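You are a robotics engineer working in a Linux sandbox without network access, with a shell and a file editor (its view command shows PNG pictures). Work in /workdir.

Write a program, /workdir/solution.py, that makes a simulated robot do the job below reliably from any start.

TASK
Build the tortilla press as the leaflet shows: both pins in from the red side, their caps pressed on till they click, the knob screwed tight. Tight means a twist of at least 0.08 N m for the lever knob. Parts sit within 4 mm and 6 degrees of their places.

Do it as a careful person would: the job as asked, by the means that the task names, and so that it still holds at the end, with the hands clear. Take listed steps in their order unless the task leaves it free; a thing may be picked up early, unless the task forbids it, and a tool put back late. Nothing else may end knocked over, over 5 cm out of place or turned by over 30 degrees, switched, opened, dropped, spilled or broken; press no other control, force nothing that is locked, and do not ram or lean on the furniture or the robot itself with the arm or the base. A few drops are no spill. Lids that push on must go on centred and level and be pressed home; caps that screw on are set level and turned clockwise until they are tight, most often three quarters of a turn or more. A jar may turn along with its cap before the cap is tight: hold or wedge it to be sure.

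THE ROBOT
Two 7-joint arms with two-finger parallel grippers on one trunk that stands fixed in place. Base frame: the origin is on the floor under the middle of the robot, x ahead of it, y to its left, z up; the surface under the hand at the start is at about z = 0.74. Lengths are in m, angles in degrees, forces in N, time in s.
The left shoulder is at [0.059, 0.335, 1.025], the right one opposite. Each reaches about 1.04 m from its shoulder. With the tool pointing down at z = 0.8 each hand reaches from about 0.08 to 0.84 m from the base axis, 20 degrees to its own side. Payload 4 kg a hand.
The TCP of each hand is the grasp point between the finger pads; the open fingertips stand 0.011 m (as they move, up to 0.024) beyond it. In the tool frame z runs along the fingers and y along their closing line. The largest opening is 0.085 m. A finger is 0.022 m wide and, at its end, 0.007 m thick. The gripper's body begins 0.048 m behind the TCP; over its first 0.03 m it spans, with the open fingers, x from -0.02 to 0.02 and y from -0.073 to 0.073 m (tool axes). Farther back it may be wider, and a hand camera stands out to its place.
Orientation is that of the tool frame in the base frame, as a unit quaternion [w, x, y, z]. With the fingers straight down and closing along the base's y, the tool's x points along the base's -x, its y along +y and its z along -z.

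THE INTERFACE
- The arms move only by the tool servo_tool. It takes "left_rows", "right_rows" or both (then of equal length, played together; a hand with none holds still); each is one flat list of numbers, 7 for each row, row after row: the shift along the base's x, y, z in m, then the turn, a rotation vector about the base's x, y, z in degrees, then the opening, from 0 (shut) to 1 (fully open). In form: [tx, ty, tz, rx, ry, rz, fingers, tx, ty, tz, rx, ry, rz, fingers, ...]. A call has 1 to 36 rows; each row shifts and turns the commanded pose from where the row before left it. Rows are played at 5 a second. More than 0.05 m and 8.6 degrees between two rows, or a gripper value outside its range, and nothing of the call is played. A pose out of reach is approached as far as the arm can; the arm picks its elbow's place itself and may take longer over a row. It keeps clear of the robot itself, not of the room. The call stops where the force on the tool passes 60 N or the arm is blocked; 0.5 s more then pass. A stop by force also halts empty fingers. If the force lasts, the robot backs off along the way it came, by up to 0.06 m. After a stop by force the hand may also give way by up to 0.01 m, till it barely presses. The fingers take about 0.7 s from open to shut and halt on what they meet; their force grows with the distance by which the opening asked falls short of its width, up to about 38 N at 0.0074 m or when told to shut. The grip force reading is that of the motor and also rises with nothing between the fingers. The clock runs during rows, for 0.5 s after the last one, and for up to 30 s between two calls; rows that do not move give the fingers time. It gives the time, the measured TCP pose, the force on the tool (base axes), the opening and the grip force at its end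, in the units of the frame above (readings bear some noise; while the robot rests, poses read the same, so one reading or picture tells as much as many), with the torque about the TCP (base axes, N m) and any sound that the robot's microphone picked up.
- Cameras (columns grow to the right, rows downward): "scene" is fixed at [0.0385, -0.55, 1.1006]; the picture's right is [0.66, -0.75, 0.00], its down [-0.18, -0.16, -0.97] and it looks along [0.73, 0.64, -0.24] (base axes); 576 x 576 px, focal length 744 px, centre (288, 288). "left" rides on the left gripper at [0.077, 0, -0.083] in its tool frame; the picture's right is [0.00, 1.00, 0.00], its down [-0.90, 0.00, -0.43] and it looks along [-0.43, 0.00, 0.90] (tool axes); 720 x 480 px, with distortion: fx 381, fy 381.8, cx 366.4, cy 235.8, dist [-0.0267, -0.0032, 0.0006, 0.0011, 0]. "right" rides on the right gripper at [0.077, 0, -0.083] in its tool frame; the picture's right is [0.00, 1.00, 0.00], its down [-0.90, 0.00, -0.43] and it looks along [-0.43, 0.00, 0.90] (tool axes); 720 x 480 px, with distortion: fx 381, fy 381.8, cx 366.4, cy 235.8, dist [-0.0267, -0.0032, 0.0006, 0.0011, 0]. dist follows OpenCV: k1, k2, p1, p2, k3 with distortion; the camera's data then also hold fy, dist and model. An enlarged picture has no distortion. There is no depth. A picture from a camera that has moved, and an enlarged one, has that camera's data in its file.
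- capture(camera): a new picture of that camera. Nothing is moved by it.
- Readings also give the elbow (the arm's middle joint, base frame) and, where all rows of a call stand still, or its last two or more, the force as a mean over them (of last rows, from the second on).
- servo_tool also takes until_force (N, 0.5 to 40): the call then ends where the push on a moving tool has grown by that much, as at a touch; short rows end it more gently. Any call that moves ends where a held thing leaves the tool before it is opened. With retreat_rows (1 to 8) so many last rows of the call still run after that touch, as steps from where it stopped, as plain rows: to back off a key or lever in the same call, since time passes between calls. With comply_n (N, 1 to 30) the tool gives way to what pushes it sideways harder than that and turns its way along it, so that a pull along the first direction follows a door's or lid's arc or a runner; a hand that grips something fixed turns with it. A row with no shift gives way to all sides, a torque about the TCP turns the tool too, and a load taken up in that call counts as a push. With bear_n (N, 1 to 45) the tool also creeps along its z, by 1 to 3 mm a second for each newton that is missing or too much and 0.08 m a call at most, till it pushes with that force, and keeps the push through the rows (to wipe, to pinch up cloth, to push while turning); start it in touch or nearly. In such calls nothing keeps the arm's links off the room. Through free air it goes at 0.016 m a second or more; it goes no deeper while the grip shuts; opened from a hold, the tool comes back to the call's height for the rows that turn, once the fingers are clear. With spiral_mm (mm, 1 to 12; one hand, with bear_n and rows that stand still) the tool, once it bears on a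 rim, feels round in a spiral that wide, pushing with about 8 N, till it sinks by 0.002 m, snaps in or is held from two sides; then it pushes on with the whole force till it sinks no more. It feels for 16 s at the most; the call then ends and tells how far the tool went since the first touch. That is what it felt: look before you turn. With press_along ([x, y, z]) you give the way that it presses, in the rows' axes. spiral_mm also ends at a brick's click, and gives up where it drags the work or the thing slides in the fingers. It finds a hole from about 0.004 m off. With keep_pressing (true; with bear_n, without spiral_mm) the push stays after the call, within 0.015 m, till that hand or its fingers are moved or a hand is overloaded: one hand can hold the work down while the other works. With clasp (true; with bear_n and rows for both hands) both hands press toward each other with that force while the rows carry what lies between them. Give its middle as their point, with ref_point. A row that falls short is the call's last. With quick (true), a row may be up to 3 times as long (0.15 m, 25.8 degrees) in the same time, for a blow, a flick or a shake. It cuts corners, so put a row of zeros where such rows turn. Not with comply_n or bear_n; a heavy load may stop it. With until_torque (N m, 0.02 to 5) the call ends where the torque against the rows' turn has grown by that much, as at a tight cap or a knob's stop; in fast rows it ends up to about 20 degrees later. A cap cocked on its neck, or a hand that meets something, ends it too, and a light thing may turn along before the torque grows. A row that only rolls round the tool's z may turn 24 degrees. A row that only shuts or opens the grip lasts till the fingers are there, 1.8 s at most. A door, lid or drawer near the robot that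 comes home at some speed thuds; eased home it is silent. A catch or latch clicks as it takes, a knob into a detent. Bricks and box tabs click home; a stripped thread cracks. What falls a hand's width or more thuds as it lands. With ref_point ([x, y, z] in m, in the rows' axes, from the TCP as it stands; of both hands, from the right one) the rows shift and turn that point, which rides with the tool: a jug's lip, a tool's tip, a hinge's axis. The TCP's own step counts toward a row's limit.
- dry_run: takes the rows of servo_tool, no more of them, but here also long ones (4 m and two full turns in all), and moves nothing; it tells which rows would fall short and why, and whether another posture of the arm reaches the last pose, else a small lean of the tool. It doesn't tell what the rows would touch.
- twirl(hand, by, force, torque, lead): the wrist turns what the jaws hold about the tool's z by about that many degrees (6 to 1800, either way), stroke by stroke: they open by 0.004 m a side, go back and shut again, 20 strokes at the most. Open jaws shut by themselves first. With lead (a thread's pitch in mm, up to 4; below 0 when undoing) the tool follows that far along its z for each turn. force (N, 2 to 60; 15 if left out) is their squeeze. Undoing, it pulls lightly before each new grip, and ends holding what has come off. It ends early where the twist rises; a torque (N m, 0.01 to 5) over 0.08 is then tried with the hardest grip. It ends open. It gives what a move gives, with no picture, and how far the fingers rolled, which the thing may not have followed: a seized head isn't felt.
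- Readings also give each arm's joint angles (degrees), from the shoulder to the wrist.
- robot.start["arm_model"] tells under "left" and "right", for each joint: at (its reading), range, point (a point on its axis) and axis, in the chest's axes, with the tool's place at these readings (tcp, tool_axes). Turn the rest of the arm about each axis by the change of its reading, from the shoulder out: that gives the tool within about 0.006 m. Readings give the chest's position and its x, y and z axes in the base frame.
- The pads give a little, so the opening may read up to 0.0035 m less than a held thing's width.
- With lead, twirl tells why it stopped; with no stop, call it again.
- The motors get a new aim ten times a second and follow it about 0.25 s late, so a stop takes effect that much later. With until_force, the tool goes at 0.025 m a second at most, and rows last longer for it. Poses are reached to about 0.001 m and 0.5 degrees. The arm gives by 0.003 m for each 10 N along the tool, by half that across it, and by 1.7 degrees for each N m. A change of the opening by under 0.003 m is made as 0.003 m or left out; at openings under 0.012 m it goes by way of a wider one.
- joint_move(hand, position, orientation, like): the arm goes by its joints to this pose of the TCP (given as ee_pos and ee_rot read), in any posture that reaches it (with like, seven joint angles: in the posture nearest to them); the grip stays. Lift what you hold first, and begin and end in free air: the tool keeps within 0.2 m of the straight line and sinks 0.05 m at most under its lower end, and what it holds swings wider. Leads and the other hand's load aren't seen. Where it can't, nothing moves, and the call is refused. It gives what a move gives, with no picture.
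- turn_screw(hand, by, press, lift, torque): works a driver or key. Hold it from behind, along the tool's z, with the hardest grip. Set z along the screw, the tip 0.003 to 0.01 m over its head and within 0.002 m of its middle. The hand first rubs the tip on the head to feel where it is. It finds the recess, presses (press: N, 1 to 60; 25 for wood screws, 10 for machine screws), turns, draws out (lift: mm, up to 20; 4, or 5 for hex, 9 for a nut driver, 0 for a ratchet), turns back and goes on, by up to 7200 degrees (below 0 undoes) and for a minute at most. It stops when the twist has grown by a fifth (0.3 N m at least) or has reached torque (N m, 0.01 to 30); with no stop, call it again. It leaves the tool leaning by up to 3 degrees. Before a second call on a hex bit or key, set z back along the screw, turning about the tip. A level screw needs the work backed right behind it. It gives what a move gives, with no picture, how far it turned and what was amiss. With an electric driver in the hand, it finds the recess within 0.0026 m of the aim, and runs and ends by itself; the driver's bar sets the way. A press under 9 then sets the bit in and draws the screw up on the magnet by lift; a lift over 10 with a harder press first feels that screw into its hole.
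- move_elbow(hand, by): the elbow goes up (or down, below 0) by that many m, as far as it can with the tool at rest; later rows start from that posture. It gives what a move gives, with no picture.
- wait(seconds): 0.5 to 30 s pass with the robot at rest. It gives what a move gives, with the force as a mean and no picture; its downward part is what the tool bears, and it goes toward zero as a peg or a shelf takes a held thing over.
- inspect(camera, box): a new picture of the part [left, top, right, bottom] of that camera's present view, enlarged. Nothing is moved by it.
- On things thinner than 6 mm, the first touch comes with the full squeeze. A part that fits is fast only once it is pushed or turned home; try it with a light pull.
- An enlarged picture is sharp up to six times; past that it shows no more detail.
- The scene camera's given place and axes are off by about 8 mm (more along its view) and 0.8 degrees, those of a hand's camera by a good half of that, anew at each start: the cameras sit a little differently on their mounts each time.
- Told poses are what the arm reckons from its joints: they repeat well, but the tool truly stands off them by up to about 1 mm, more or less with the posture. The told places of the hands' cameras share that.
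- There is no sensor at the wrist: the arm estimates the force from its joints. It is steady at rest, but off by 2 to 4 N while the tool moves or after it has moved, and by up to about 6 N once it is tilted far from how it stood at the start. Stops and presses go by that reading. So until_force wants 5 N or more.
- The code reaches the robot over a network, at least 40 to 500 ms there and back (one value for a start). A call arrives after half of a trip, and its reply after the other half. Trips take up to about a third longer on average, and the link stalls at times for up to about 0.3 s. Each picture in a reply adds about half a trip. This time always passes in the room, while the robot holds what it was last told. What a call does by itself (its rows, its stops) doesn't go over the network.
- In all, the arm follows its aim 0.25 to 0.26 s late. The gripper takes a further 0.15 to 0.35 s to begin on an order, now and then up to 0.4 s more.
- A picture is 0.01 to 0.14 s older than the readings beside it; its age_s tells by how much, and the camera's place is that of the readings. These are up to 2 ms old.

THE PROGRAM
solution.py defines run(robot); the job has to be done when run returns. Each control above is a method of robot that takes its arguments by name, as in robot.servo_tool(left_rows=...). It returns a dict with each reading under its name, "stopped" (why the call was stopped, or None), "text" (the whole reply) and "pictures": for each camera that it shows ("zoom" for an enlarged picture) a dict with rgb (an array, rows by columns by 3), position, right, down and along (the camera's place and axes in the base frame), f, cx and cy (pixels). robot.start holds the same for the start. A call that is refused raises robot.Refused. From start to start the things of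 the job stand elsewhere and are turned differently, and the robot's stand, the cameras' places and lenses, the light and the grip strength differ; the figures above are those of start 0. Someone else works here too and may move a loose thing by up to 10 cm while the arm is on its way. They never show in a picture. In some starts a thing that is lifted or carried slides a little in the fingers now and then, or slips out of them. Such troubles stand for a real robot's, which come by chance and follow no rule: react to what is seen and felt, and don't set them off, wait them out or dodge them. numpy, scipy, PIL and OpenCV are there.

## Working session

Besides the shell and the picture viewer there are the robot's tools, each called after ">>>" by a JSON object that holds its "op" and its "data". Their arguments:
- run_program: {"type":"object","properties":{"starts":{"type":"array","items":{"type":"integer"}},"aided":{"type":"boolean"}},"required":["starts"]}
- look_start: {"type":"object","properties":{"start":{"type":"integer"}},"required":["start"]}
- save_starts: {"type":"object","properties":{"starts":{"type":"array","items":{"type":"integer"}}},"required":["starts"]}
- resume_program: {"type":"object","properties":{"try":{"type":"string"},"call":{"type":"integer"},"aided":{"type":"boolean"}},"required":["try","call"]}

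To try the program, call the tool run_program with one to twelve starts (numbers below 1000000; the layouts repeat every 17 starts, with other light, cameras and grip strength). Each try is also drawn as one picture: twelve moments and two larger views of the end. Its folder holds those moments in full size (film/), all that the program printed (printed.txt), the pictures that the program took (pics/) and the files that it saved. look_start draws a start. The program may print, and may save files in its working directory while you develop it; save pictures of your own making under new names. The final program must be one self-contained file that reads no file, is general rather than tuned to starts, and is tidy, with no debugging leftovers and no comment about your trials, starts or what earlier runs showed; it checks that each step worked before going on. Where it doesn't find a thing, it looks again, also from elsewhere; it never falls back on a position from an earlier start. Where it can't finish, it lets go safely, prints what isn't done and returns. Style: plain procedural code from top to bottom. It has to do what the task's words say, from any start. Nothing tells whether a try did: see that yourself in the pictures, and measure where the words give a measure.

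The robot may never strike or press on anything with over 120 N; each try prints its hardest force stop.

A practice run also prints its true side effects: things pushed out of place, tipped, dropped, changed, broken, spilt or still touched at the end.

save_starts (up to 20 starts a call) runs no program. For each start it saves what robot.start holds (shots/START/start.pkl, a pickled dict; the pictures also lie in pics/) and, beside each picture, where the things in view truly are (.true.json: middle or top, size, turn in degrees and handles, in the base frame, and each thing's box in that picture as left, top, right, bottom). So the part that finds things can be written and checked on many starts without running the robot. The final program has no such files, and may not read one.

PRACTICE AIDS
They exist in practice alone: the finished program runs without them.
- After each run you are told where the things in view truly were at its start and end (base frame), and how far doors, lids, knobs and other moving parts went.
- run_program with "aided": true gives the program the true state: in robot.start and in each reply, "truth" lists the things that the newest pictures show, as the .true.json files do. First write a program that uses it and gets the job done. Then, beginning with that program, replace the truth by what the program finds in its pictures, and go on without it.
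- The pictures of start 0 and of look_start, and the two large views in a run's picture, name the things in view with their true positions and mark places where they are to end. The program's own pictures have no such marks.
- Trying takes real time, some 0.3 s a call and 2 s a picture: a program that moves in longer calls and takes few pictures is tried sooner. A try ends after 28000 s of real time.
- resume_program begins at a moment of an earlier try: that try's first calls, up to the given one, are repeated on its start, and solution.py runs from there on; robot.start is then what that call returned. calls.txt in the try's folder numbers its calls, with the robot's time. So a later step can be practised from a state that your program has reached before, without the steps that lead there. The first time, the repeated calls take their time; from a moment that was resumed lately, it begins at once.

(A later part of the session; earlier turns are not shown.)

```bash
cd /workdir && cat src/3_motion.py src/4_finding.py
```

```text
# ---------------------------------------------------------------- moving

def aim(tilt, azimuth=0.0, roll=0.0):
    """The tool with its camera on the upper side, tilted from straight down towards the azimuth."""
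    return turn(z=azimuth) @ turn(x=roll) @ turn(y=-tilt) @ turn(x=180)


def raised(pose, by):
    return shift(z=by) @ pose


def other_hand(hand):
    return HANDS[1 - HANDS.index(hand)]


def load(hand):
    """The part that this hand holds, or None."""
    return next((name for name in parts if parts[name][0] == hand), None)


def force(hand):
    return np.array(readings[hand + '_contact_force'], float)


def heed(reply):
    """Take in a reply's readings, and notice a part that has left the fingers."""
    readings.update({key: value for key, value in reply.items() if key != 'pictures'})
    for hand in HANDS:
        name = load(hand)
        if name and openings[hand] == 0 and width(hand) < 2.5:
            put(name, where(name))
            raise Moved(f'the {name} slipped out of the {hand} hand')
    return reply


def asked(hand):
    """The pose that the arm is following: the one last asked, as far as the readings bear it out."""
    lag = difference(aims.get(hand, told(hand)), told(hand))
    return told(hand) if norm(lag) > 2 else stepped(told(hand), -0.75 * lag)


def play(robot, steps, rest=0, **options):
    """Play each hand's steps (shift and turn), then so many rows at rest; the last call's reply."""
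    count = max(len(rows) for rows in steps.values()) + rest
    for first in range(0, count, 36):
        for hand, rows in steps.items():
            rows = (list(rows) + [np.zeros(6)] * count)[first:min(first + 36, count)]
            aims[hand] = reduce(stepped, rows, asked(hand))
            options[hand + '_rows'] = [float(value) for row in rows
                                       for value in (*row[:3] / 1000, *row[3:], openings[hand] / 85)]
        reply = heed(robot.servo_tool(**options))
        if reply['stopped']:
            aims.clear()
            break
    return reply


def steps_along(hand, route, stride=40.0):
    """Steps from where the hand is through these poses, with a halt at each corner."""
    steps = []
    for start, goal in zip([tool(hand) @ inv(told(hand)) @ asked(hand)] + route, route):
        leg = difference(start, goal)
        count = int(np.ceil(max(norm(leg[:3]) / stride, norm(leg[3:]) / 8)))
        if count:
            steps += [leg / count] * count + [np.zeros(6)]
    return steps[:-1] or [np.zeros(6)]


def go(robot, hand, goal, stride=40.0, rest=0, **options):
    return play(robot, {hand: steps_along(hand, [goal], stride)}, rest, **options)


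def miss(hand, goal):
    """How far the hand is from a pose, with a degree counting as a millimetre."""
    return norm(difference(tool(hand), goal))


def open_to(robot, hand, opening):
    openings[hand] = min(opening, 85)
    play(robot, {hand: [np.zeros(6)]})


def stretch(hand, poses):
    """How far the wrist is from the shoulder; the arm is straight at 735."""
    return norm(poses[..., :3, 3] - 310 * poses[..., :3, 2] - SHOULDERS[hand], axis=-1)


def bodies(members):
    """Shapes at poses, as one table of planes and one of corners, with where each solid starts in them."""
    planes = [solid for pose, form in members for solid in solids_of(pose, form, 0)]
    corners = [apply(pose, solid) for pose, form in members for solid in form['corners']]
    return [(np.vstack(group), np.cumsum([0] + [len(solid) for solid in group[:-1]])) for group in (planes, corners)]


def gap(one, other):
    """The least distance between two sets of bodies, or a little less; below zero where they overlap."""
    tables = []
    for ((planes, plane_starts), _), (_, (corners, corner_starts)) in ((one, other), (other, one)):
        heights = np.minimum.reduceat(planes[:, :3] @ corners.T + planes[:, 3:], corner_starts, axis=1)
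        tables.append(np.maximum.reduceat(heights, plane_starts, axis=0))
    return np.maximum(tables[0], tables[1].T).min()


def hand_bodies(hand, pose, opening=None):
    """The hand at a pose, with what it holds."""
    name = load(hand)
    held = [(pose @ parts[name][1], SHAPES[kind(name)])] if name else []
    return bodies([(pose, hand_shape(round(width(hand) if opening is None else opening)))] + held)


def leaflet_pose():
    """Where the leaflet may begin: behind the board, and behind any part that has rolled there."""
    back = inv(where('board'))
    rear = max(apply(back @ where(name), hull_of(name))[:, 0].max() for name in resting())
    return where('board') @ shift(max(125, rear + 10))


def standing(but=None):
    """The bodies of all that stands on the table; but gives parts another pose, or None to leave them out."""
    poses = {name: where(name) for name in ['board'] + resting()} | {'leaflet': leaflet_pose()} | (but or {})
    return bodies([(pose, SHAPES[kind(name)]) for name, pose in poses.items() if pose is not None])


def between(start, goal):
    leg = difference(start, goal)
    shares = np.linspace(0, 1, int(max(norm(leg[:3]) / 12, norm(leg[3:]) / 4)) + 2)
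    return [stepped(start, leg * share) for share in shares]


def lifted(hand, pose, height, reach=700):
    """A pose raised to at least this height, and drawn towards the shoulder as far as the arm's reach asks."""
    pose = raised(pose, max(0, height - pose[2, 3]))
    while stretch(hand, pose) > reach:
        pose = shift(*(SHOULDERS[hand] - pose[:3, 3]) * (0.005, 0.005, 0)) @ pose
    return pose


def headroom():
    """The height from which a move by the joints cannot sink into the kit."""
    return max([1000] + [corners_of(name)[:, 2].max() + 120 for name in resting()])


def swing(robot, hand, pose):
    """Go to a high pose by the joints, ending with the elbow up and the wrist unwound; else go straight."""
    x, y, z, w = Rotation.from_matrix(pose[:3, :3]).as_quat().tolist()
    if tool(hand)[2, 3] > headroom() - 30:
        with suppress(robot.Refused):
            return heed(robot.joint_move(hand=hand, position=(pose[:3, 3] / 1000).tolist(),
                                         orientation=[w, x, y, z], like=EASY))
    return go(robot, hand, pose)


def travel(robot, hand, goal, unwind=False):
    """Go to a pose over whatever stands between; the other hand makes way where it must."""
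    start, other, things = tool(hand), other_hand(hand), standing()
    unwind = unwind or norm(difference(start, goal)[3:]) > (100 if load(hand) else 12)
    for height in max(start[2, 3], goal[2, 3]) + np.arange(0, 420, 10):
        route = [lifted(hand, pose, height, max(728, stretch(hand, pose))) for pose in (start, goal)] + [goal]
        if all(gap(hand_bodies(hand, pose), things) > (60 if unwind else 14) for pose in between(*route[:2])):
            break
    neighbour = hand_bodies(other, tool(other))
    crowded = any(gap(hand_bodies(hand, pose), neighbour) < 15 for pose in between(*route[:2]) + [goal])
    if crowded and not load(other) and goal is not PARKED[hand]:
        park(robot, other)
    if unwind:
        check(play(robot, {hand: steps_along(hand, [route[0], lifted(hand, route.pop(0), headroom())], 45)}))
        check(swing(robot, hand, lifted(hand, route[0], headroom())))
    check(play(robot, {hand: steps_along(hand, route, 20 if load(hand) else 45)}, rest=1))


def check(reply):
    if reply['stopped']:
        raise Trouble(f'a hand was stopped on its way ({reply["stopped"]})')


def park(robot, hand):
    """Send a hand out of the way; where the other arm holds it back, that one goes first."""
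    for side in (hand, other_hand(hand), hand):
        if miss(hand, PARKED[hand]) > 20 and (side == hand or not load(side)):
            travel(robot, side, PARKED[side])


def arrive(robot, hand, goal):
    """Travel to a pose that has to be reached, if need be in another posture and with more room."""
    travel(robot, hand, goal)
    if miss(hand, goal) > 5:
        if not load(other_hand(hand)):
            park(robot, other_hand(hand))
        travel(robot, hand, goal, unwind=True)
    if miss(hand, goal) > 5:
        barred.append((hand, goal))
        raise Trouble(f'the {hand} hand cannot reach its place')


EASY = [0, 45, 0, 85, 0, 10, 0]     # joint angles with the elbow up and the wrist in the middle of its range
SIDES = {'left': 1, 'right': -1}
SHOULDERS = {hand: np.array([60, 335 * side, 1025]) for hand, side in SIDES.items()}
EASY_AIMS = {hand: aim(25, -45 * side) for hand, side in SIDES.items()}
PARKED = {hand: shift(420, 500 * side, 1000) @ aim(30) for hand, side in SIDES.items()}


# ---------------------------------------------------------------- looking

def outlook(hand, pose):
    """The camera of a hand whose tool stands at this pose, in the form of a picture's."""
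    return {**cameras[hand], 'place': pose @ cameras[hand]['place']}


def look(robot, hand, points=None):
    """A new picture by this hand's camera, enlarged round the points where that gains something."""
    if points is not None:
        view = outlook(hand, tool(hand))
        size = np.array(view['size'])
        pixels = np.clip(project(view, points)[0], 0, size)
        share = max(0.2, ((np.ptp(pixels, axis=0) + 16) / size).max())
        if share < 0.8:
            corner = np.clip((pixels.min(axis=0) + pixels.max(axis=0) - size * share) / 2, 0, size * (1 - share))
            box = [int(value) for value in (*corner, *(corner + size * share))]
            return prepare(heed(robot.inspect(camera=hand, box=box))['pictures']['zoom'], hand)
    return prepare(heed(robot.capture(camera=hand))['pictures'][hand], hand)


def facing(hand, point, tilt, azimuth, distance):
    """The tool pose from which the camera has a point just above the middle of its picture."""
    pose = aim(tilt, azimuth)
    return placed(pose, point - apply(pose, apply(cameras[hand]['place'], (0, -0.12 * distance, distance))))


def viewpoints(hand, point, azimuths, keep_clear=()):
    """Free tool poses on the hand's own side from which its camera sees a point, the best first."""
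    other, things = other_hand(hand), standing()
    neighbours = [hand_bodies(other, pose, max(width(other), 50)) for pose in (tool(other), *keep_clear)]
    for azimuth in azimuths:
        for distance, tilt in ((250, 74), (290, 74), (330, 74), (290, 60), (350, 60)):
            pose = facing(hand, point, tilt, -SIDES[hand] * azimuth, distance)
            body = hand_bodies(hand, pose, 85)
            free = gap(body, things) > 15 and all(gap(body, near) > 25 for near in neighbours)
            if free and stretch(hand, pose) < 715:
                yield pose
                break


# ---------------------------------------------------------------- finding and measuring

SURE = 0.62                             # the agreement from which a part counts as seen
FLAT = [5, 5, 0.4, 0.1, 0.1, 3]         # how far a part that stands on the board may be off
LOOSE = [6, 6, 6, 8, 8, 8]              # and one that has fallen


def leeway(name, normal, off_plane, tilt):
    """How far a part may be off that slides and turns freely only in the plane with this normal."""
    share = (normal @ where(name)[:3, :3]) ** 2
    return np.r_[3 + (off_plane - 3) * share, tilt + (4 - tilt) * share]


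def held_leeway(name):
    return leeway(name, tool(parts[name][0])[:3, 1], 0.6, 0.6)


def levelled(name):
    """The pose of the base or the holder, set square on the board."""
    return shift(*where(name)[:2, 3], BOARD + (26 if name == 'base' else 0)) @ turn(z=heading(where(name)))


def turned(pose, angles):
    """A pose turned about the upright through its origin by each of these angles."""
    return [placed(turn(z=angle) @ pose, pose[:3, 3]) for angle in angles]


def wake(robot):
    """Note the arms and the cameras, and turn both hands so that their cameras are on the far side."""
    heed(robot.start)
    for hand in HANDS:
        model = robot.start['arm_model'][hand]
        pivots = (np.array(model['point']) + readings['chest position']) * 1000
        arms[hand] = list(zip(pivots, np.array(model['axis']), model['at']))[:6]
        openings[hand], zeros[hand] = 85, np.zeros(6)
    for hand in HANDS:
        shot = prepare(robot.start['pictures'][hand], hand)
        cameras[hand] = {key: shot[key] for key in ('hand', 'lens', 'size', 'jitter')}
        cameras[hand]['place'] = inv(tool(hand)) @ shot['place']
    play(robot, {hand: steps_along(hand, [shift(480, 300 * side, 1030) @ aim(0, -80 * side)])
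                 for hand, side in SIDES.items()})


def overviews(robot):
    """Pairs of pictures of the whole table top, each pair from another place."""
    for x, y, tilt in ((680, 190, 25), (640, 250, 45), (740, 160, 25)):
        play(robot, {hand: steps_along(hand, [facing(hand, (x, 30 + y * side, BOARD), tilt, 0, 340)])
                     for hand, side in SIDES.items()}, rest=1)
        yield [look(robot, hand) for hand in HANDS]


def calibrate(robot, shots):
    """Measure how the cameras sit and how the joints stand off, from pictures of the base from several sides."""
    base, shots = levelled('base'), list(shots)
    for hand in HANDS:
        park(robot, other_hand(hand))
        for tilt, azimuth in ((70, 0), (74, 70), (45, 90)):
            travel(robot, hand, facing(hand, base[:3, 3], tilt, -SIDES[hand] * azimuth, 300))
            shots.append(look(robot, hand))
    poses = [shift(z=z) @ pose for pose in turned(base, (-2, -1, 0, 1, 2)) for z in (-9, -4.5, 0, 4.5, 9)]
    spread, good = [6, 6, 6, 0.7, 0.7, 1.5], []
    for shot in shots:
        settle([shot], 'base', search([shot], 'base', poses, 30, 3), spread)
        if settle([shot], 'base', [where('base')], spread) > 0.72:
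            shot['jitter'] = inv(camera(shot)) @ base @ inv(where('base')) @ camera(shot)
            good.append(shot)
    put('base', base)
    if any(sum(shot['hand'] == hand for shot in good) < 3 for hand in HANDS):
        raise Trouble('the base is not seen well enough to check the cameras')
    fit(good, {'base': [8, 8, 0.2, 0.05, 0.05, 2]}, calibrate=True)
    if any(norm(shot['jitter'][:3, 3]) > 2.5 for shot in good):
        raise Trouble('the pictures of the base do not agree')


def survey(robot):
    """Find the base, check the cameras on it, and find the rest of the kit round it."""
    parts.clear()
    for hand in HANDS:
        mounts[hand], zeros[hand] = np.eye(4), np.zeros(6)
    put('base', shift(700, 0, BOARD + 26))
    poses = tiled(turned(where('base'), range(-21, 22, 3)), 120, 240)
    for shots in overviews(robot):
        candidates = search(shots, 'base', poses, 60, 5)
        if any(settle([shot], 'base', candidates, [5, 5, 5, 0.3, 0.3, 3]) > SURE for shot in shots):
            break
    else:
        raise Trouble('the base is not found')
    put('board', levelled('base') @ shift(z=-26))
    calibrate(robot, shots)
    put('board', levelled('base') @ shift(z=-26))
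    fresh = overviews(robot)
    for name in ('holder', 'plate', 'lever', 'knob'):
        put(name, where('board'))
        parts.update({seated: ('holder', seat) for seated, seat in SEATS.items() if name == 'holder'})
        poses = tiled(turned(where('board'), (0,) if name == 'knob' else (-6, -3, 0, 3, 6)), 120, 360)
        while settle(shots, name, search(shots, name, poses, 60, 4, keep=8), FLAT) < SURE:
            shots = next(fresh, None)
            if shots is None:
                raise Trouble(f'the {name} is not found')


def root_of(name):
    """The base or the holder, where a part rides on one of them."""
    return next((root for root in ('base', 'holder') if name in family(root)), None)


def track(shots, root, far=False):
    """Measure where the base or the holder stands now, searching far if asked; whether it is seen."""
    before, last = dict(parts), levelled(root)
    for name in mounted:
        if name not in ('plate', 'lever'):
            put(name, place_of(name), carrier_of(name))
    searches = [(0.88, turned(last, range(-2, 3)), 9, 1.5), (0.75, turned(last, range(-12, 13, 2)), 40, 3)]
    if far:
        searches.append((SURE, tiled(turned(last, range(-30, 31, 3)), 120, 120), 60, 5))
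    score = settle(shots, root, [last], FLAT)
    for enough, poses, reach, step in searches:
        if score < enough:
            candidates = [levelled(root)] + search(shots, root, poses, reach, step, keep=4)
            score = settle(shots, root, candidates, FLAT, favour=0)
    if score < SURE:
        parts.update(before)
    return score >= SURE


def still_there(shots, name, place=None):
    """Measure a resting part afresh, near where it was or in the place that it should have; whether it is there."""
    before, root = dict(parts), root_of(name)
    if root and place is None:
        track(shots, root)
    candidates = [raised(where(name), by) for by in (0, -2, 2)]
    candidates += search(shots, name, turned(where(name), (-4, 0, 4)), 10, 1.5, keep=2)
    if place is None:
        score = settle(shots, name, candidates, leeway(name, UP, 0.8, 0.3), favour=0.08)
    else:
        score = settle(shots, name, [place] + candidates, leeway(name, UP, 1.5, 1.5), favour=0.08)
    if score < SURE:
        parts.update(before)
    return score >= SURE


def look_round(robot, point, box=None):
    """Pictures of a place from above and from two sides, enlarged round the box if one is given."""
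    near, far = HANDS if point[1] >= 0 else HANDS[::-1]
    shots = []
    for hand, tilt, azimuth in ((near, 30, 0), (near, 60, 70), (far, 66, 50), (near, 66, 0), (near, 48, 30)):
        pose = facing(hand, point, tilt, -SIDES[hand] * azimuth, 300)
        if len(shots) < 3 and stretch(hand, pose) < 715 and gap(hand_bodies(hand, pose, 85), standing()) > 15:
            park(robot, other_hand(hand))
            openings[hand] = 85
            travel(robot, hand, pose)
            shots.append(look(robot, hand, box))
    return shots


def vacant(name, poses, ignoring=()):
    """Those of a part's poses that nothing else takes up."""
    things = standing(but=dict.fromkeys((name, 'leaflet', *ignoring)))
    return [pose for pose in poses if gap(bodies([(pose, SHAPES[kind(name)])]), things) > -6]


def nests(name):
    """The poses in which a part is held by others: its place, and the free seats of the holder that fit it."""
    seats = [where('holder') @ seat for other, seat in SEATS.items() if kind(other) == kind(name)]
    return [place_of(name)] + vacant(name, seats, ignoring=['holder'])


def hunt(shots, name, point, reach, lean):
    """The likeliest poses within reach of a point for a part that lies, stands or leans by about so much."""
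    dice = np.random.default_rng(0)
    step = np.clip(np.degrees(12 / np.ptp(hull_of(name), axis=0).max()), 3, 15)
    poses = [centred(name, turn(*dice.normal(0, lean, 2)) @ turn(z=yaw) @ rest, point)
             for rest in RESTS[kind(name)] for yaw in np.arange(0, 360, step)]
    poses = tiled(poses, reach - 60, reach - 60) if reach > 60 else poses
    candidates = search(shots, name, poses, min(reach, 60), 4 if reach > 20 else 2, keep=10, heights=relief(name))
    for spread in (1.5 * step, 0.7 * step):
        poses = [centred(name, turn(*dice.normal(0, spread, 3)) @ pose, apply(pose, centre_of(name)))
                 for pose in candidates for _ in range(15)]
        candidates = vacant(name, search(shots, name, candidates + poses, 9, 3, axes=np.eye(3), keep=8))
    return candidates


def righted(name):
    """The pose of a part, turned by as little as it takes into one of its ways of resting."""
    pose, point = where(name), apply(where(name), centre_of(name))
    ups = [(pose @ spin @ inv(rest))[:3, 2] for rest in RESTS[kind(name)] for spin in spins(name)]
    up = max(ups, key=lambda up: up[2])
    return centred(name, turn(*np.degrees(np.cross(up, UP))) @ pose, point)


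def lookalikes(name):
    """A part's pose, then those in which it fills much the same room: end for end, and the lever on each side."""
    pivot = shift(z=12) if name == 'lever' else shift(*centre_of(name))
    rolls = range(0, 360, 90) if name == 'lever' else (0,)
    poses = [where(name) @ pivot @ turn(x=flip) @ turn(y=roll) @ inv(pivot) for flip in (0, 180) for roll in rolls]
    return poses[:1] + vacant(name, poses[1:])


def confirm(robot, name):
    """Look closely from three sides at a part that is roughly found, and settle how it lies; whether it is there."""
    point = apply(where(name), centre_of(name))
    shots = look_round(robot, point, corners_of(name, margin=25))
    score = settle(shots, name, lookalikes(name), LOOSE, favour=0)
    for lean, enough in ((0, 0.9), (20, 0.75)):
        if score < enough:
            settle(shots, name, [where(name)] + hunt(shots, name, point, 18, lean), LOOSE, favour=0)
            score = settle(shots, name, lookalikes(name), LOOSE, favour=0)
    leaning = where(name)
    move_to(name, righted(name))
    if settle(shots, name, [where(name)], leeway(name, UP, 2, 0.3)) < score - 0.04:
        move_to(name, leaning)
    return score > 0.68


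def guesses(shots, name, point):
    """Sets of poses for a lost part: as it was or in a nest, slid aside, and then lying any way round a point."""
    yield [where(name)] + nests(name)
    poses = tiled(turned(where(name), range(-12, 13, 3)), 120, 120)
    yield vacant(name, search(shots, name, poses, 60, 4, heights=relief(name)))
    for reach, lean in product((60, 180), (0, 12, 25)):
        yield hunt(shots, name, point, reach, lean)


def find_again(robot, name):
    """Look for a part that has fallen or been moved: where it was, round about, and all over the table."""
    root, ruled_out = root_of(name), []
    likely = 0.5 if SHAPES[kind(name)]['profiles'] else SURE
    spots = [(-30, 0, 0), (-30, -260, 0), (-30, 260, 0), (110, -130, 0), (110, 130, 0)]
    lost_at = middle_of(name)
    for point in [lost_at] + sorted(apply(where('board'), spots), key=lambda spot: norm(spot - lost_at)):
        point = np.r_[point[:2], BOARD + 20]
        shots = look_round(robot, point)
        for carrier in ('base', 'holder'):
            track(shots, carrier, far=carrier == root)
        put(name, where(name))
        last = where(name)
        for poses in guesses(shots, name, point):
            poses = [pose for pose in poses if all(apart(name, pose, other) > 25 for other in ruled_out)]
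            if poses and settle(shots, name, poses, LOOSE) > likely:
                ruled_out.append(where(name))
                if confirm(robot, name):
                    return
            put(name, last)
    raise Trouble(f'the {name} is not found again')


def measure_held(shots, name):
    """Measure how a part sits in the fingers, where it can only slide and turn between the pads."""
    hand, seat = parts[name]
    pose = tool(hand)
    pads = pose @ shift(z=12)
    poses = [pads @ turn(y=angle) @ inv(pads) @ where(name) for angle in range(-24, 25, 4)]
    candidates = [where(name)] + search(shots, name, poses, 18, 1.5, axes=pose[:3, [0, 2]].T, keep=3)
    if settle(shots, name, candidates, held_leeway(name), favour=0.08) > SURE:
        return True
    parts[name] = (hand, seat)
    return False
```

```bash
cd /workdir && cat src/5_planning.py src/6_steps.py
```

```text
# ---------------------------------------------------------------- choosing a grip

# Where a part can be pinched, the usual spot first: the spot, along which of its axes, and the width there.
ACROSS_X, ACROSS_Y, ACROSS_Z = turn(z=-90), turn(), turn(x=90)
POST_SIDES = ((ACROSS_Y, 32), (ACROSS_X, 18))
PINCHES = {
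    'short post': [((0, 0, z), *side) for side in POST_SIDES for z in (33, 22, 9)]
                  + [((0, 0, -15), ACROSS_Y, 18), ((0, 0, 15.5), ACROSS_Z, 63)],
    'tall post': [((0, 0, z), *side) for side in POST_SIDES for z in (62, 48, 28, 9)] + [((0, 0, -15), ACROSS_Y, 24)],
    'plate': [((0, y, 38), ACROSS_X, 22) for y in (4.5, -20, 30)],
    'lever': [((0, y, 12), *side) for side in ((ACROSS_X, 22), (ACROSS_Z, 24)) for y in (-50, 0, 40)],
    'pin': [((0, 0, z), ACROSS_Y, size) for z, size in ((-13.7, 20), (-7, 20), (20, 7), (45, 7))],
    'cap': [((0, 0, z), ACROSS_Y, 20) for z in (18.2, 12, 5)] + [((4, 0, 9), ACROSS_Z, 18)],
    'knob': [((0, 0, 24), ACROSS_Y, 31), ((3, 0, 18), ACROSS_Z, 36)],
}
# The usual grip: the hand, its tilt and how far the fingertips pass the spot; last, by how much
# the tilt may differ in a grip that is to set the part.
USUAL = {
    'short post': ('right', 38, 12, 100), 'tall post': ('right', 25, 12, 100),
    'plate': ('left', 12, 12, 45), 'lever': ('left', 25, 4, 45),
    'pin': ('right', 115, 5, 35), 'cap': ('right', 110, 1.1, 20), 'knob': ('left', 0, 17, 0),
}
# The way that a part comes from, in the base's axes; how far out it first meets the press, and where it first halts.
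WAYS = {
    'short post': (UP, 16, 36), 'tall post': (UP, 16, 36), 'plate': (UP, 27, 87), 'lever': (UP, 28, 48),
    'pin': (-AHEAD, 75, 95), 'cap': (AHEAD, 14, 28), 'knob': (UP, 12, 32),
}
# Flat tops on which a part can be set down to take it another way.
SHELVES = [('base', (-25, 0, 0)), ('board', (-120, 20, 0)), ('board', (-25, 240, 0)), ('board', (-120, 212, 0))]
SLACK, TIGHT = 12, 6    # by how much the fingers open round a part, and where there is little room


@lru_cache(maxsize=None)
def grips(name):
    """The ways to hold a part, the usual one first."""
    usual_hand, usual_tilt, usual_depth, lean = USUAL[kind(name)]
    pinches = PINCHES[kind(name)]
    ways = [(usual_hand, 0, usual_tilt, usual_depth)]
    ways += product(HANDS, range(len(pinches)), range(-165, 181, 15), (12, 6, 1))
    found = []
    for hand, index, tilt, depth in ways:
        spot, across, size = pinches[index]
        sets = abs(tilt - usual_tilt) <= lean and across is not ACROSS_Z
        found.append({'hand': hand, 'size': size, 'sets': sets, 'cost': index - depth / 3,
                      'pose': shift(*spot) @ across @ aim(tilt) @ shift(z=depth - fingertip(size))})
    return found


def drawn_back(pose, corners, by):
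    """A tool pose drawn back from a part: upwards between the pads, or straight back where the part towers over it."""
    way = -pose[:3, 2] if corners[:, 2].max() > pose[2, 3] + 75 else UP - pose[:3, 1] * pose[2, 1]
    return shift(*by * way / norm(way)) @ pose


def way_out(name, by):
    return shift(*where('base')[:3, :3] @ WAYS[kind(name)][0] * by)


def angle_between(poses, other):
    return np.degrees(np.arccos(np.clip(((poses[..., :3, :3] * other[:3, :3]).sum(axis=(-1, -2)) - 1) / 2, -1, 1)))


def awkwardness(hand, poses):
    """How ill these tool poses suit an arm; infinite for those that are not to be used."""
    cost = angle_between(poses, EASY_AIMS[hand]) / 30 + 15 * abs(poses[:, 2, 1]) + 4 * poses[:, 2, 2]
    cost += np.maximum(stretch(hand, poses) - 690, 0) / 10
    usable = (poses[:, 2, 2] < -0.45) & (abs(poses[:, 2, 1]) < 0.62) & (stretch(hand, poses) < 728)
    return np.where(usable, cost, np.inf)


def as_drawn():
    """The exact places of the mounted parts, into which they yield when they are pushed."""
    return {name: place_of(name) for name in mounted}


def is_barred(hand, pose):
    return any(side == hand and norm(difference(pose, bad) / (110, 110, 110, 9, 9, 9)) < 1 for side, bad in barred)


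def holds(name, pose, choices, slack=SLACK, least=0.5, setting=False):
    """For each grip that has room and reach with a part in this pose: its cost, its two tool poses and the slack."""
    far = {other: None for other in parts if other != 'board' and norm(middle_of(other) - pose[:3, 3]) > 260}
    changes = far | (as_drawn() if setting else {})
    things, others = standing(but=changes | {name: pose}), standing(but=changes | {name: None})
    turns, corners, found = np.array(spins(name)), corners_of(name, pose), {}
    for index, grip in enumerate(choices):
        costs = awkwardness(grip['hand'], pose @ turns @ grip['pose'])
        for best in np.argsort(costs)[:6]:
            if costs[best] == np.inf or (setting and not grip['sets']):
                break
            there = pose @ turns[best] @ grip['pose']
            if is_barred(grip['hand'], there):
                continue
            before = way_out(name, WAYS[kind(name)][2]) @ there if setting else drawn_back(there, corners, 30)
            form = hand_shape(grip['size'] + slack)
            room = gap(bodies([(there, form)]), things)
            if (room > least and stretch(grip['hand'], before) < 734 and gap(bodies([(before, form)]), things) > least
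                    and gap(bodies([(there, hand_shape(grip['size'] - 4))]), others) > least - 1.5):
                cost = costs[best] + max(0, 5 - room) + SLACK - slack
                found[index] = (cost, turns[best] @ grip['pose'], there, slack)
                break
    return found


def squared(name, pose):
    """A turned piece's pose spun until its y lies level; any other part's pose as it is."""
    if not SHAPES[kind(name)]['profiles']:
        return pose
    reference = (AHEAD if abs(pose[2, 2]) > 0.95 else -UP) @ pose[:3, :3]
    return pose @ turn(z=np.degrees(np.arctan2(reference[1], reference[0])))


def stopovers(name):
    """Free poses in which a part can rest on the way, each with its cost."""
    things = standing(but={name: None})
    for (rank, (top, spot)), (shakiness, rest) in product(enumerate(SHELVES), enumerate(RESTS[kind(name)])):
        point = apply(where(top), spot)
        for yaw in range(0, 360, 45):
            pose = centred(name, turn(z=yaw) @ rest, point)
            pose = raised(pose, point[2] - apply(pose, hull_of(name))[:, 2].min())
            if gap(bodies([(raised(pose, 7), SHAPES[kind(name)])]), things) > 6:
                yield rank + 5 * shakiness, pose


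def link(choices, one, other):
    """The best grip that serves in two poses, with no greater turn than a wrist makes easily: its cost and number."""
    turns = {index: angle_between(one[index][2], other[index][2]) for index in one if index in other}
    return min(((choices[index]['cost'] + one[index][0] + other[index][0] + angle / 30, index)
                for index, angle in turns.items() if angle < 140), default=(np.inf, None))


def plan(name):
    """The next move that gets a part to its place.

    It is a grip, with the tool's pose on the part at the start and at the end, and the pose in which
    the part is to rest on the way (None if it goes straight in).
    """
    for choices in (grips(name)[:1], grips(name)):
        here = holds(name, where(name), choices, TIGHT) | holds(name, where(name), choices)
        targets = [(0, None, holds(name, place_of(name), choices, TIGHT, least=-2, setting=True))]
        if link(choices, here, targets[0][2])[1] is not None:
            break
    else:
        here = here or holds(name, where(name), choices, TIGHT, least=-4)
        stops = [(cost, pose, holds(name, pose, choices)) for cost, pose in stopovers(name) if here]
        for _ in range(3):
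            onward = [min((rest + link(choices, held, then)[0] for rest, _, then in targets), default=np.inf)
                      for _, _, held in stops]
            targets = [(cost + rest, pose, held) for (cost, pose, held), rest in zip(stops, onward) if rest < np.inf]
            if any(link(choices, here, held)[1] is not None for _, _, held in targets):
                break
        else:
            raise Trouble(f'no grip is found for the {name}')
    _, stopover, there = min(targets, key=lambda target: target[0] + link(choices, here, target[2])[0])
    index = link(choices, here, there)[1]
    _, start, _, slack = here[index]
    return {**choices[index], 'start': start, 'slack': slack, 'end': there[index][1], 'stopover': stopover}


# ---------------------------------------------------------------- taking and putting down

def feel(robot, hand, goal, limit=7):
    """Go gently to a pose until something is in the way; how far it still is."""
    left = norm(difference(tool(hand), goal)[:3])
    for _ in range(4):
        before, stopped = left, go(robot, hand, goal, stride=5, until_force=limit)['stopped']
        left = norm(difference(tool(hand), goal)[:3])
        if not stopped or before - left < 1.5:
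            break
    return left


def take(robot, name, move):
    """Grip a part, looking at it on the way down and again before the fingers close."""
    hand, size = move['hand'], move['size']
    widest = size + (0.35 if kind(name) == 'cap' else 1.4)    # a cap's cradle is hardly wider than the cap
    for shy in (0, 1.5):
        grip = move['start'] @ shift(z=-shy)
        openings[hand] = size + move['slack']
        arrive(robot, hand, drawn_back(where(name) @ grip, corners_of(name), 50))
        if not still_there([look(robot, hand, corners_of(name, margin=25))], name):
            raise Moved(f'the {name} is not where it was')
        go(robot, hand, drawn_back(where(name) @ grip, corners_of(name), 38))
        blocked = feel(robot, hand, where(name) @ grip) > 3
        if not still_there([look(robot, hand)], name) or blocked or miss(hand, where(name) @ grip) > 5:
            continue
        if miss(hand, where(name) @ grip) > 1:
            go(robot, hand, where(name) @ grip)
        open_to(robot, hand, 0)
        if size - 2.5 < width(hand) < widest:
            put(name, tool(hand) @ shift(z=shy) @ inv(move['end']), hand)
            return
        open_to(robot, hand, size + move['slack'])
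    barred.append((hand, where(name) @ grip))
    raise Trouble(f'the {name} cannot be gripped that way')


def let_go(robot, name, parent):
    hand = parts[name][0]
    put(name, where(name), parent)
    roomy = gap(hand_bodies(hand, tool(hand), width(hand) + SLACK), standing(but={name: None})) > 0
    open_to(robot, hand, width(hand) + (SLACK if roomy else TIGHT + 1))
    go(robot, hand, drawn_back(tool(hand), corners_of(name), 45), stride=15)


def set_aside(robot, name, pose):
    """Set a held part down on a flat top, in this pose."""
    hand = parts[name][0]
    arrive(robot, hand, raised(pose @ inv(parts[name][1]), 30))
    measure_held([look(robot, hand)], name)
    go(robot, hand, raised(pose @ inv(parts[name][1]), 16), stride=10)
    feel(robot, hand, raised(pose @ inv(parts[name][1]), -1), limit=6)
    let_go(robot, name, None)


def free_hands(robot):
    """Put down what is held, in the press or on a flat top, and lift both hands clear."""
    for hand in HANDS:
        name = load(hand)
        if not name:
            go(robot, hand, raised(tool(hand), 30), stride=15)
        elif engaged(name):
            let_go(robot, name, carrier_of(name))
        else:
            grip = [{'hand': hand, 'size': round(width(hand)), 'pose': inv(parts[name][1])}]
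            options = [(cost + hold[0] + angle_between(hold[2], tool(hand)) / 30, hold[2] @ parts[name][1])
                       for cost, pose in stopovers(name) for hold in holds(name, pose, grip).values()]
            if options:
                set_aside(robot, name, min(options, key=lambda option: option[0])[1])
            else:
                feel(robot, hand, raised(tool(hand), BOARD - 8 - corners_of(name)[:, 2].min()), limit=6)
                let_go(robot, name, None)


# ---------------------------------------------------------------- lining a part up with the press

# From which sides the other hand watches, the best first.
WATCH = {'short post': (60, 40, 80), 'tall post': (60, 40, 80), 'plate': (55, 35, 75), 'lever': (45, 25, 65),
         'pin': (60, 75, 45), 'cap': (80, 70, 90), 'knob': (50, 30, 70)}


def goal_for(name, out=0.0):
    """The tool pose that has a held part this far out of its place; the plate keeps off the short posts."""
    aside = shift(*where('base')[:3, 1] * (-5 if name == 'plate' and out > 5 else 0))
    return aside @ way_out(name, out) @ place_of(name) @ inv(parts[name][1])


def how_far_out(name):
    return where('base')[:3, :3] @ WAYS[kind(name)][0] @ (where(name) - place_of(name))[:3, 3]


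def engaged(name):
    """Whether a part is already in the press, in line with its place."""
    out, place = how_far_out(name), place_of(name)
    aside = norm((way_out(name, -out) @ where(name) - place)[:3, 3])
    if name in ('plate', 'lever'):
        return -3 < out < WAYS[name][1] - 4 and aside < 15 and angle_between(where(name), place) < 5
    return -4 < out < WAYS[kind(name)][1] - 3 and aside < 5 and where(name)[:3, 2] @ place[:3, 2] > 0.98


def region(name):
    """The stretch of the press where a part goes in."""
    return np.vstack([corners_of(name, place_of(name), 22), corners_of(name, margin=8)])


def watch(robot, name, observer, skip=0):
    """Send the free hand to where it sees a part go in."""
    keep_clear = [goal_for(name, out) for out in (WAYS[kind(name)][2], 0)] if parts[name][0] in HANDS else []
    poses = list(viewpoints(observer, region(name).mean(axis=0), WATCH[kind(name)], keep_clear))
    if not poses:
        raise Trouble(f'there is no place from which to watch the {name}')
    openings[observer] = 85
    if miss(observer, poses[skip % len(poses)]) > 12:
        travel(robot, observer, poses[skip % len(poses)])


def measure(robot, name, whole=False):
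    """Measure a held part against the press, with both cameras and from another side if need be."""
    hand = parts[name][0]
    observer = other_hand(hand)
    for attempt in range(4):
        if attempt:
            watch(robot, name, observer, attempt)
        if (whole or attempt) and not track([look(robot, observer)], 'base', far=attempt > 0):
            continue
        shots = [look(robot, eye, region(name)) for eye in (hand, observer)]
        if track(shots[1:], 'base') and measure_held(shots, name):
            fit(shots, {**with_riders('base', [3, 3, 1.2, 0.15, 0.15, 1]), name: held_leeway(name)})
            return
    raise Trouble(f'the {name} is not seen against the press')


def carry_behind(robot, hand, goal):
    """Take a cap low down to the back of the table first, where it cannot roll over the edge if it falls."""
    ahead = where('base')[:3, 0]
    corner = shift(*ahead * (ahead @ difference(tool(hand), goal)[:3])) @ tool(hand)
    if stretch(hand, corner) < 715 and gap(hand_bodies(hand, corner), standing()) > 10:
        travel(robot, hand, corner)


def line_up(robot, name, attempt):
    """Bring a held part just before its place, measuring it at two halts on the way."""
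    hand, (_, mouth, halt) = parts[name][0], WAYS[kind(name)]
    if miss(hand, goal_for(name, halt)) > 4:
        if kind(name) == 'cap':
            carry_behind(robot, hand, goal_for(name, halt))
        arrive(robot, hand, goal_for(name, halt))
    watch(robot, name, other_hand(hand), attempt // 2)
    measure(robot, name, whole=True)
    for _ in range(3):
        if gap(bodies([(goal_for(name), hand_shape(round(width(hand))))]), standing(but=as_drawn())) < -4:
            raise Trouble(f'the {name} has slid too far in the fingers')
        route = [goal_for(name, out) for out in (halt - 4, mouth + 10)]
        check(play(robot, {hand: steps_along(hand, route, stride=10)}, rest=1))
        measure(robot, name)
        if miss(hand, goal_for(name, mouth + 10)) < 3:
            break
    # After a miss the aim is shifted a little, to one side and then to the other.
    aside = where('base')[:3, :3] @ np.cross(WAYS[kind(name)][0], (0, 1, 0)) * (0, 0, 0.8, -0.8, 1.5, -1.5)[attempt]
    put(name, shift(*aside) @ where(name), hand)
    go(robot, hand, goal_for(name, mouth + 3.5))


# ---------------------------------------------------------------- putting a part in

def set_down(robot, name):
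    """Lower a post, the plate or the lever into its place; whether it went in."""
    hand = parts[name][0]
    stages = {'plate': (8, 4, 1, -1), 'lever': (1, -1)}.get(name, (-1,))
    if all(feel(robot, hand, goal_for(name, out)) < 3 for out in stages if out < how_far_out(name) + 2):
        return True
    measure(robot, name)
    return engaged(name)


def push_pin(robot, name):
    """Push a pin through in stages, watching that it gains on the press; whether it got there."""
    hand = parts[name][0]
    for out in (62, 47, 23, 1):
        for _ in range(2):
            if how_far_out(name) > out + 2.5:
                feel(robot, hand, goal_for(name, out), limit=9)
                track([look(robot, other_hand(hand), region(name))], 'base')
        if how_far_out(name) > out + 2.5:
            return False
    return True


def snapped(reply):
    return 'snap' in reply['text'] or 'click' in reply['text']


def press_cap(robot, name):
    """Back the pin's head with the other hand's fingertips and press the cap on; whether it clicked."""
    hand = parts[name][0]
    backer, axis = other_hand(hand), where('base')[:3, 0]
    backing = place_of(name.replace('cap', 'pin')) @ inv(ALONG_X) @ shift(-14) @ aim(68) @ shift(-9, 0, -24)
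    openings[backer] = 0
    arrive(robot, backer, shift(*-14 * axis) @ backing)
    feel(robot, backer, shift(*-axis) @ backing)
    lines, unloaded = {side: tool(side) for side in HANDS}, force(hand)
    ordered, most = {side: np.zeros(6) for side in HANDS}, 0.9 * readings[hand + '_grip_force']
    for _ in range(45):
        # The arms give under the load, so each step also leads both hands back to their lines.
        steps = {side: difference(tool(side), lines[side]) for side in HANDS}
        steps[hand][:3] -= axis * (axis @ steps[hand][:3] + 2)
        reply = play(robot, {side: [steps[side]] for side in HANDS})
        ordered = {side: ordered[side] + steps[side] for side in HANDS}
        clicked = snapped(reply)
        if clicked or reply['stopped'] or axis @ (force(hand) - unloaded) > most or how_far_out(name) < -8:
            break
    if not reply['stopped']:
        strain = {side: ordered[side] - difference(lines[side], tool(side)) for side in HANDS}
        clicked |= snapped(play(robot, {side: [-strain[side] / 6] * 6 for side in HANDS}))
    go(robot, backer, shift(*-25 * axis) @ tool(backer))
    return clicked


def screw_knob(robot, name):
    """Set the knob on the stud and turn it until the twist rises twice running; whether it stands on the stud."""
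    hand = parts[name][0]
    if feel(robot, hand, goal_for(name), limit=6) > 9.5:
        return False
    over = raised(place_of(name), 3) @ grips(name)[0]['pose']
    over = turned(over, [heading(tool(hand)) - heading(over)])[0]
    opening, rises = width(hand) + SLACK, 0
    put(name, where(name), 'lever')
    open_to(robot, hand, opening)
    go(robot, hand, over)
    for _ in range(12):
        reply = heed(robot.twirl(hand=hand, by=360, force=20, torque=0.15, lead=1))
        rises = rises + 1 if 'twist' in (reply['stopped'] or '') else 0
        openings[hand] = opening
        go(robot, hand, over)
        if rises > 1 and reply['fingers rolled'] < 60:
            move_to(name, place_of(name))
            return True
        if reply['stopped'] and not rises:
            break
    raise Trouble('the knob does not get tight')


def put_in(robot, name):
    """Put a held part into its place, let it go and measure how it sits."""
    hand = parts[name][0]
    insert = {'pin': push_pin, 'cap': press_cap, 'knob': screw_knob}.get(kind(name), set_down)
    for attempt in range(6):
        if attempt or not engaged(name):
            line_up(robot, name, attempt)
        else:
            watch(robot, name, other_hand(hand))
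        if insert(robot, name):
            break
        check(go(robot, hand, goal_for(name, WAYS[kind(name)][2]), stride=8))
    else:
        raise Trouble(f'the {name} does not go in')
    fastened.append(name)
    if load(hand):
        let_go(robot, name, carrier_of(name))
    else:
        go(robot, hand, raised(tool(hand), 45), stride=15)
    for attempt in range(3):
        if attempt or kind(name) == 'cap':
            watch(robot, name, other_hand(hand), attempt)
        shots = [look(robot, eye, region(name)) for eye in (hand, other_hand(hand))]
        if track(shots, 'base') and still_there(shots, name, place_of(name)):
            return
    raise Moved(f'the {name} is not seen on the press')


def is_done(name, tolerance):
    """Whether a part is in its place: a cap or the knob made fast, a hole in line with those of the posts."""
    distance = apart(name, where(name), place_of(name))
    if kind(name) in ('cap', 'knob'):
        return name in fastened and distance < 9
    if name in ('plate', 'lever'):
        hole = apply(inv(PLACES[name]) @ PLACES['pin 1' if name == 'plate' else 'pin 2'], (0, 0, 30))
        if abs(where('base')[:3, 1] @ (apply(where(name), hole) - apply(place_of(name), hole))) > tolerance:
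            return False
    return distance < 2.5 + tolerance


# ---------------------------------------------------------------- the job

ORDER = ('short post 1', 'short post 2', 'tall post 1', 'tall post 2', 'plate', 'pin 1', 'cap 1',
         'lever', 'pin 2', 'cap 2', 'knob')
HINGED = {'cap 1': 'plate', 'knob': 'lever'}    # after which step a hinged part is straightened


def persist(step, *arguments, times=2):
    """Take a step, and take it afresh after trouble."""
    for _ in range(times - 1):
        try:
            return step(*arguments)
        except Trouble as trouble:
            print(f'Trying again, as {trouble}.')
    return step(*arguments)


def advance(robot, name, move):
    """Take a part and put it into its place, or down where it can be taken in a better way."""
    take(robot, name, move)
    if move['stopover'] is not None or not engaged(name):
        check(go(robot, move['hand'], raised(tool(move['hand']), 24), stride=8))
    if move['stopover'] is None:
        put_in(robot, name)
    else:
        set_aside(robot, name, move['stopover'])
        if not still_there([look(robot, move['hand'])], name):
            raise Moved(f'the {name} does not rest as it was put down')
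        park(robot, move['hand'])


def recover(robot, name):
    persist(free_hands, robot, times=3)
    find_again(robot, name)


def mount(robot, name):
    """Bring a part into its place and see that it sits there, starting afresh after any trouble."""
    barred.clear()
    for attempt in range(10):
        move_to(name, squared(name, where(name)))
        move = plan(name)
        try:
            advance(robot, name, move)
        except Trouble as trouble:
            print(f'Starting afresh, as {trouble}.')
            persist(recover, robot, name)
        if is_done(name, 1 + 0.1 * attempt):
            put(name, where(name), carrier_of(name))
            mounted.append(name)
            return
    raise Trouble(f'the {name} could not be mounted')


def askew(robot, name):
    """Look at the whole press; the level move that would bring a part to its place, and how far its ends would go."""
    shots = look_round(robot, apply(where('base'), (0, 0, 30)), corners_of('base', margin=30))
    if not (track(shots, 'base', far=True) and still_there(shots, name, place_of(name))):
        raise Trouble(f'the {name} is not seen on the press')
    level = shift(*where(name)[:2, 3], place_of(name)[2, 3]) @ turn(z=heading(where(name)))
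    return place_of(name) @ inv(level), apart(name, level, place_of(name))


def straighten(robot, name):
    """A hinged part has play on its pin: while it lies askew, take hold of it and lead it to its place."""
    if any(load(hand) for hand in HANDS):
        free_hands(robot)
    for allowed in (2, 2.3, 2.6, 3):
        correction, distance = askew(robot, name)
        if distance < allowed:
            return
        move = plan(name)
        if move['stopover'] is not None:
            break
        take(robot, name, move)
        feel(robot, move['hand'], correction @ tool(move['hand']))
        let_go(robot, name, 'base')
    if askew(robot, name)[1] > 4:
        print(f'The {name} stays askew.')


def withdraw(robot):
    free_hands(robot)
    for hand in HANDS:
        park(robot, hand)


def run(robot):
    try:
        wake(robot)
        persist(survey, robot, times=3)
        for name in ORDER:
            mount(robot, name)
            if name in HINGED:
                persist(straighten, robot, HINGED[name], times=3)
    except (Trouble, robot.Refused) as trouble:
        undone = ', '.join(ORDER[len(mounted):]) or 'setting the lever straight'
        print(f'Giving up, as {trouble}. Not done: {undone}.')
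    try:
        persist(withdraw, robot, times=3)
    except (Trouble, robot.Refused) as trouble:
        print(f'The hands are not clear, as {trouble}.')
```

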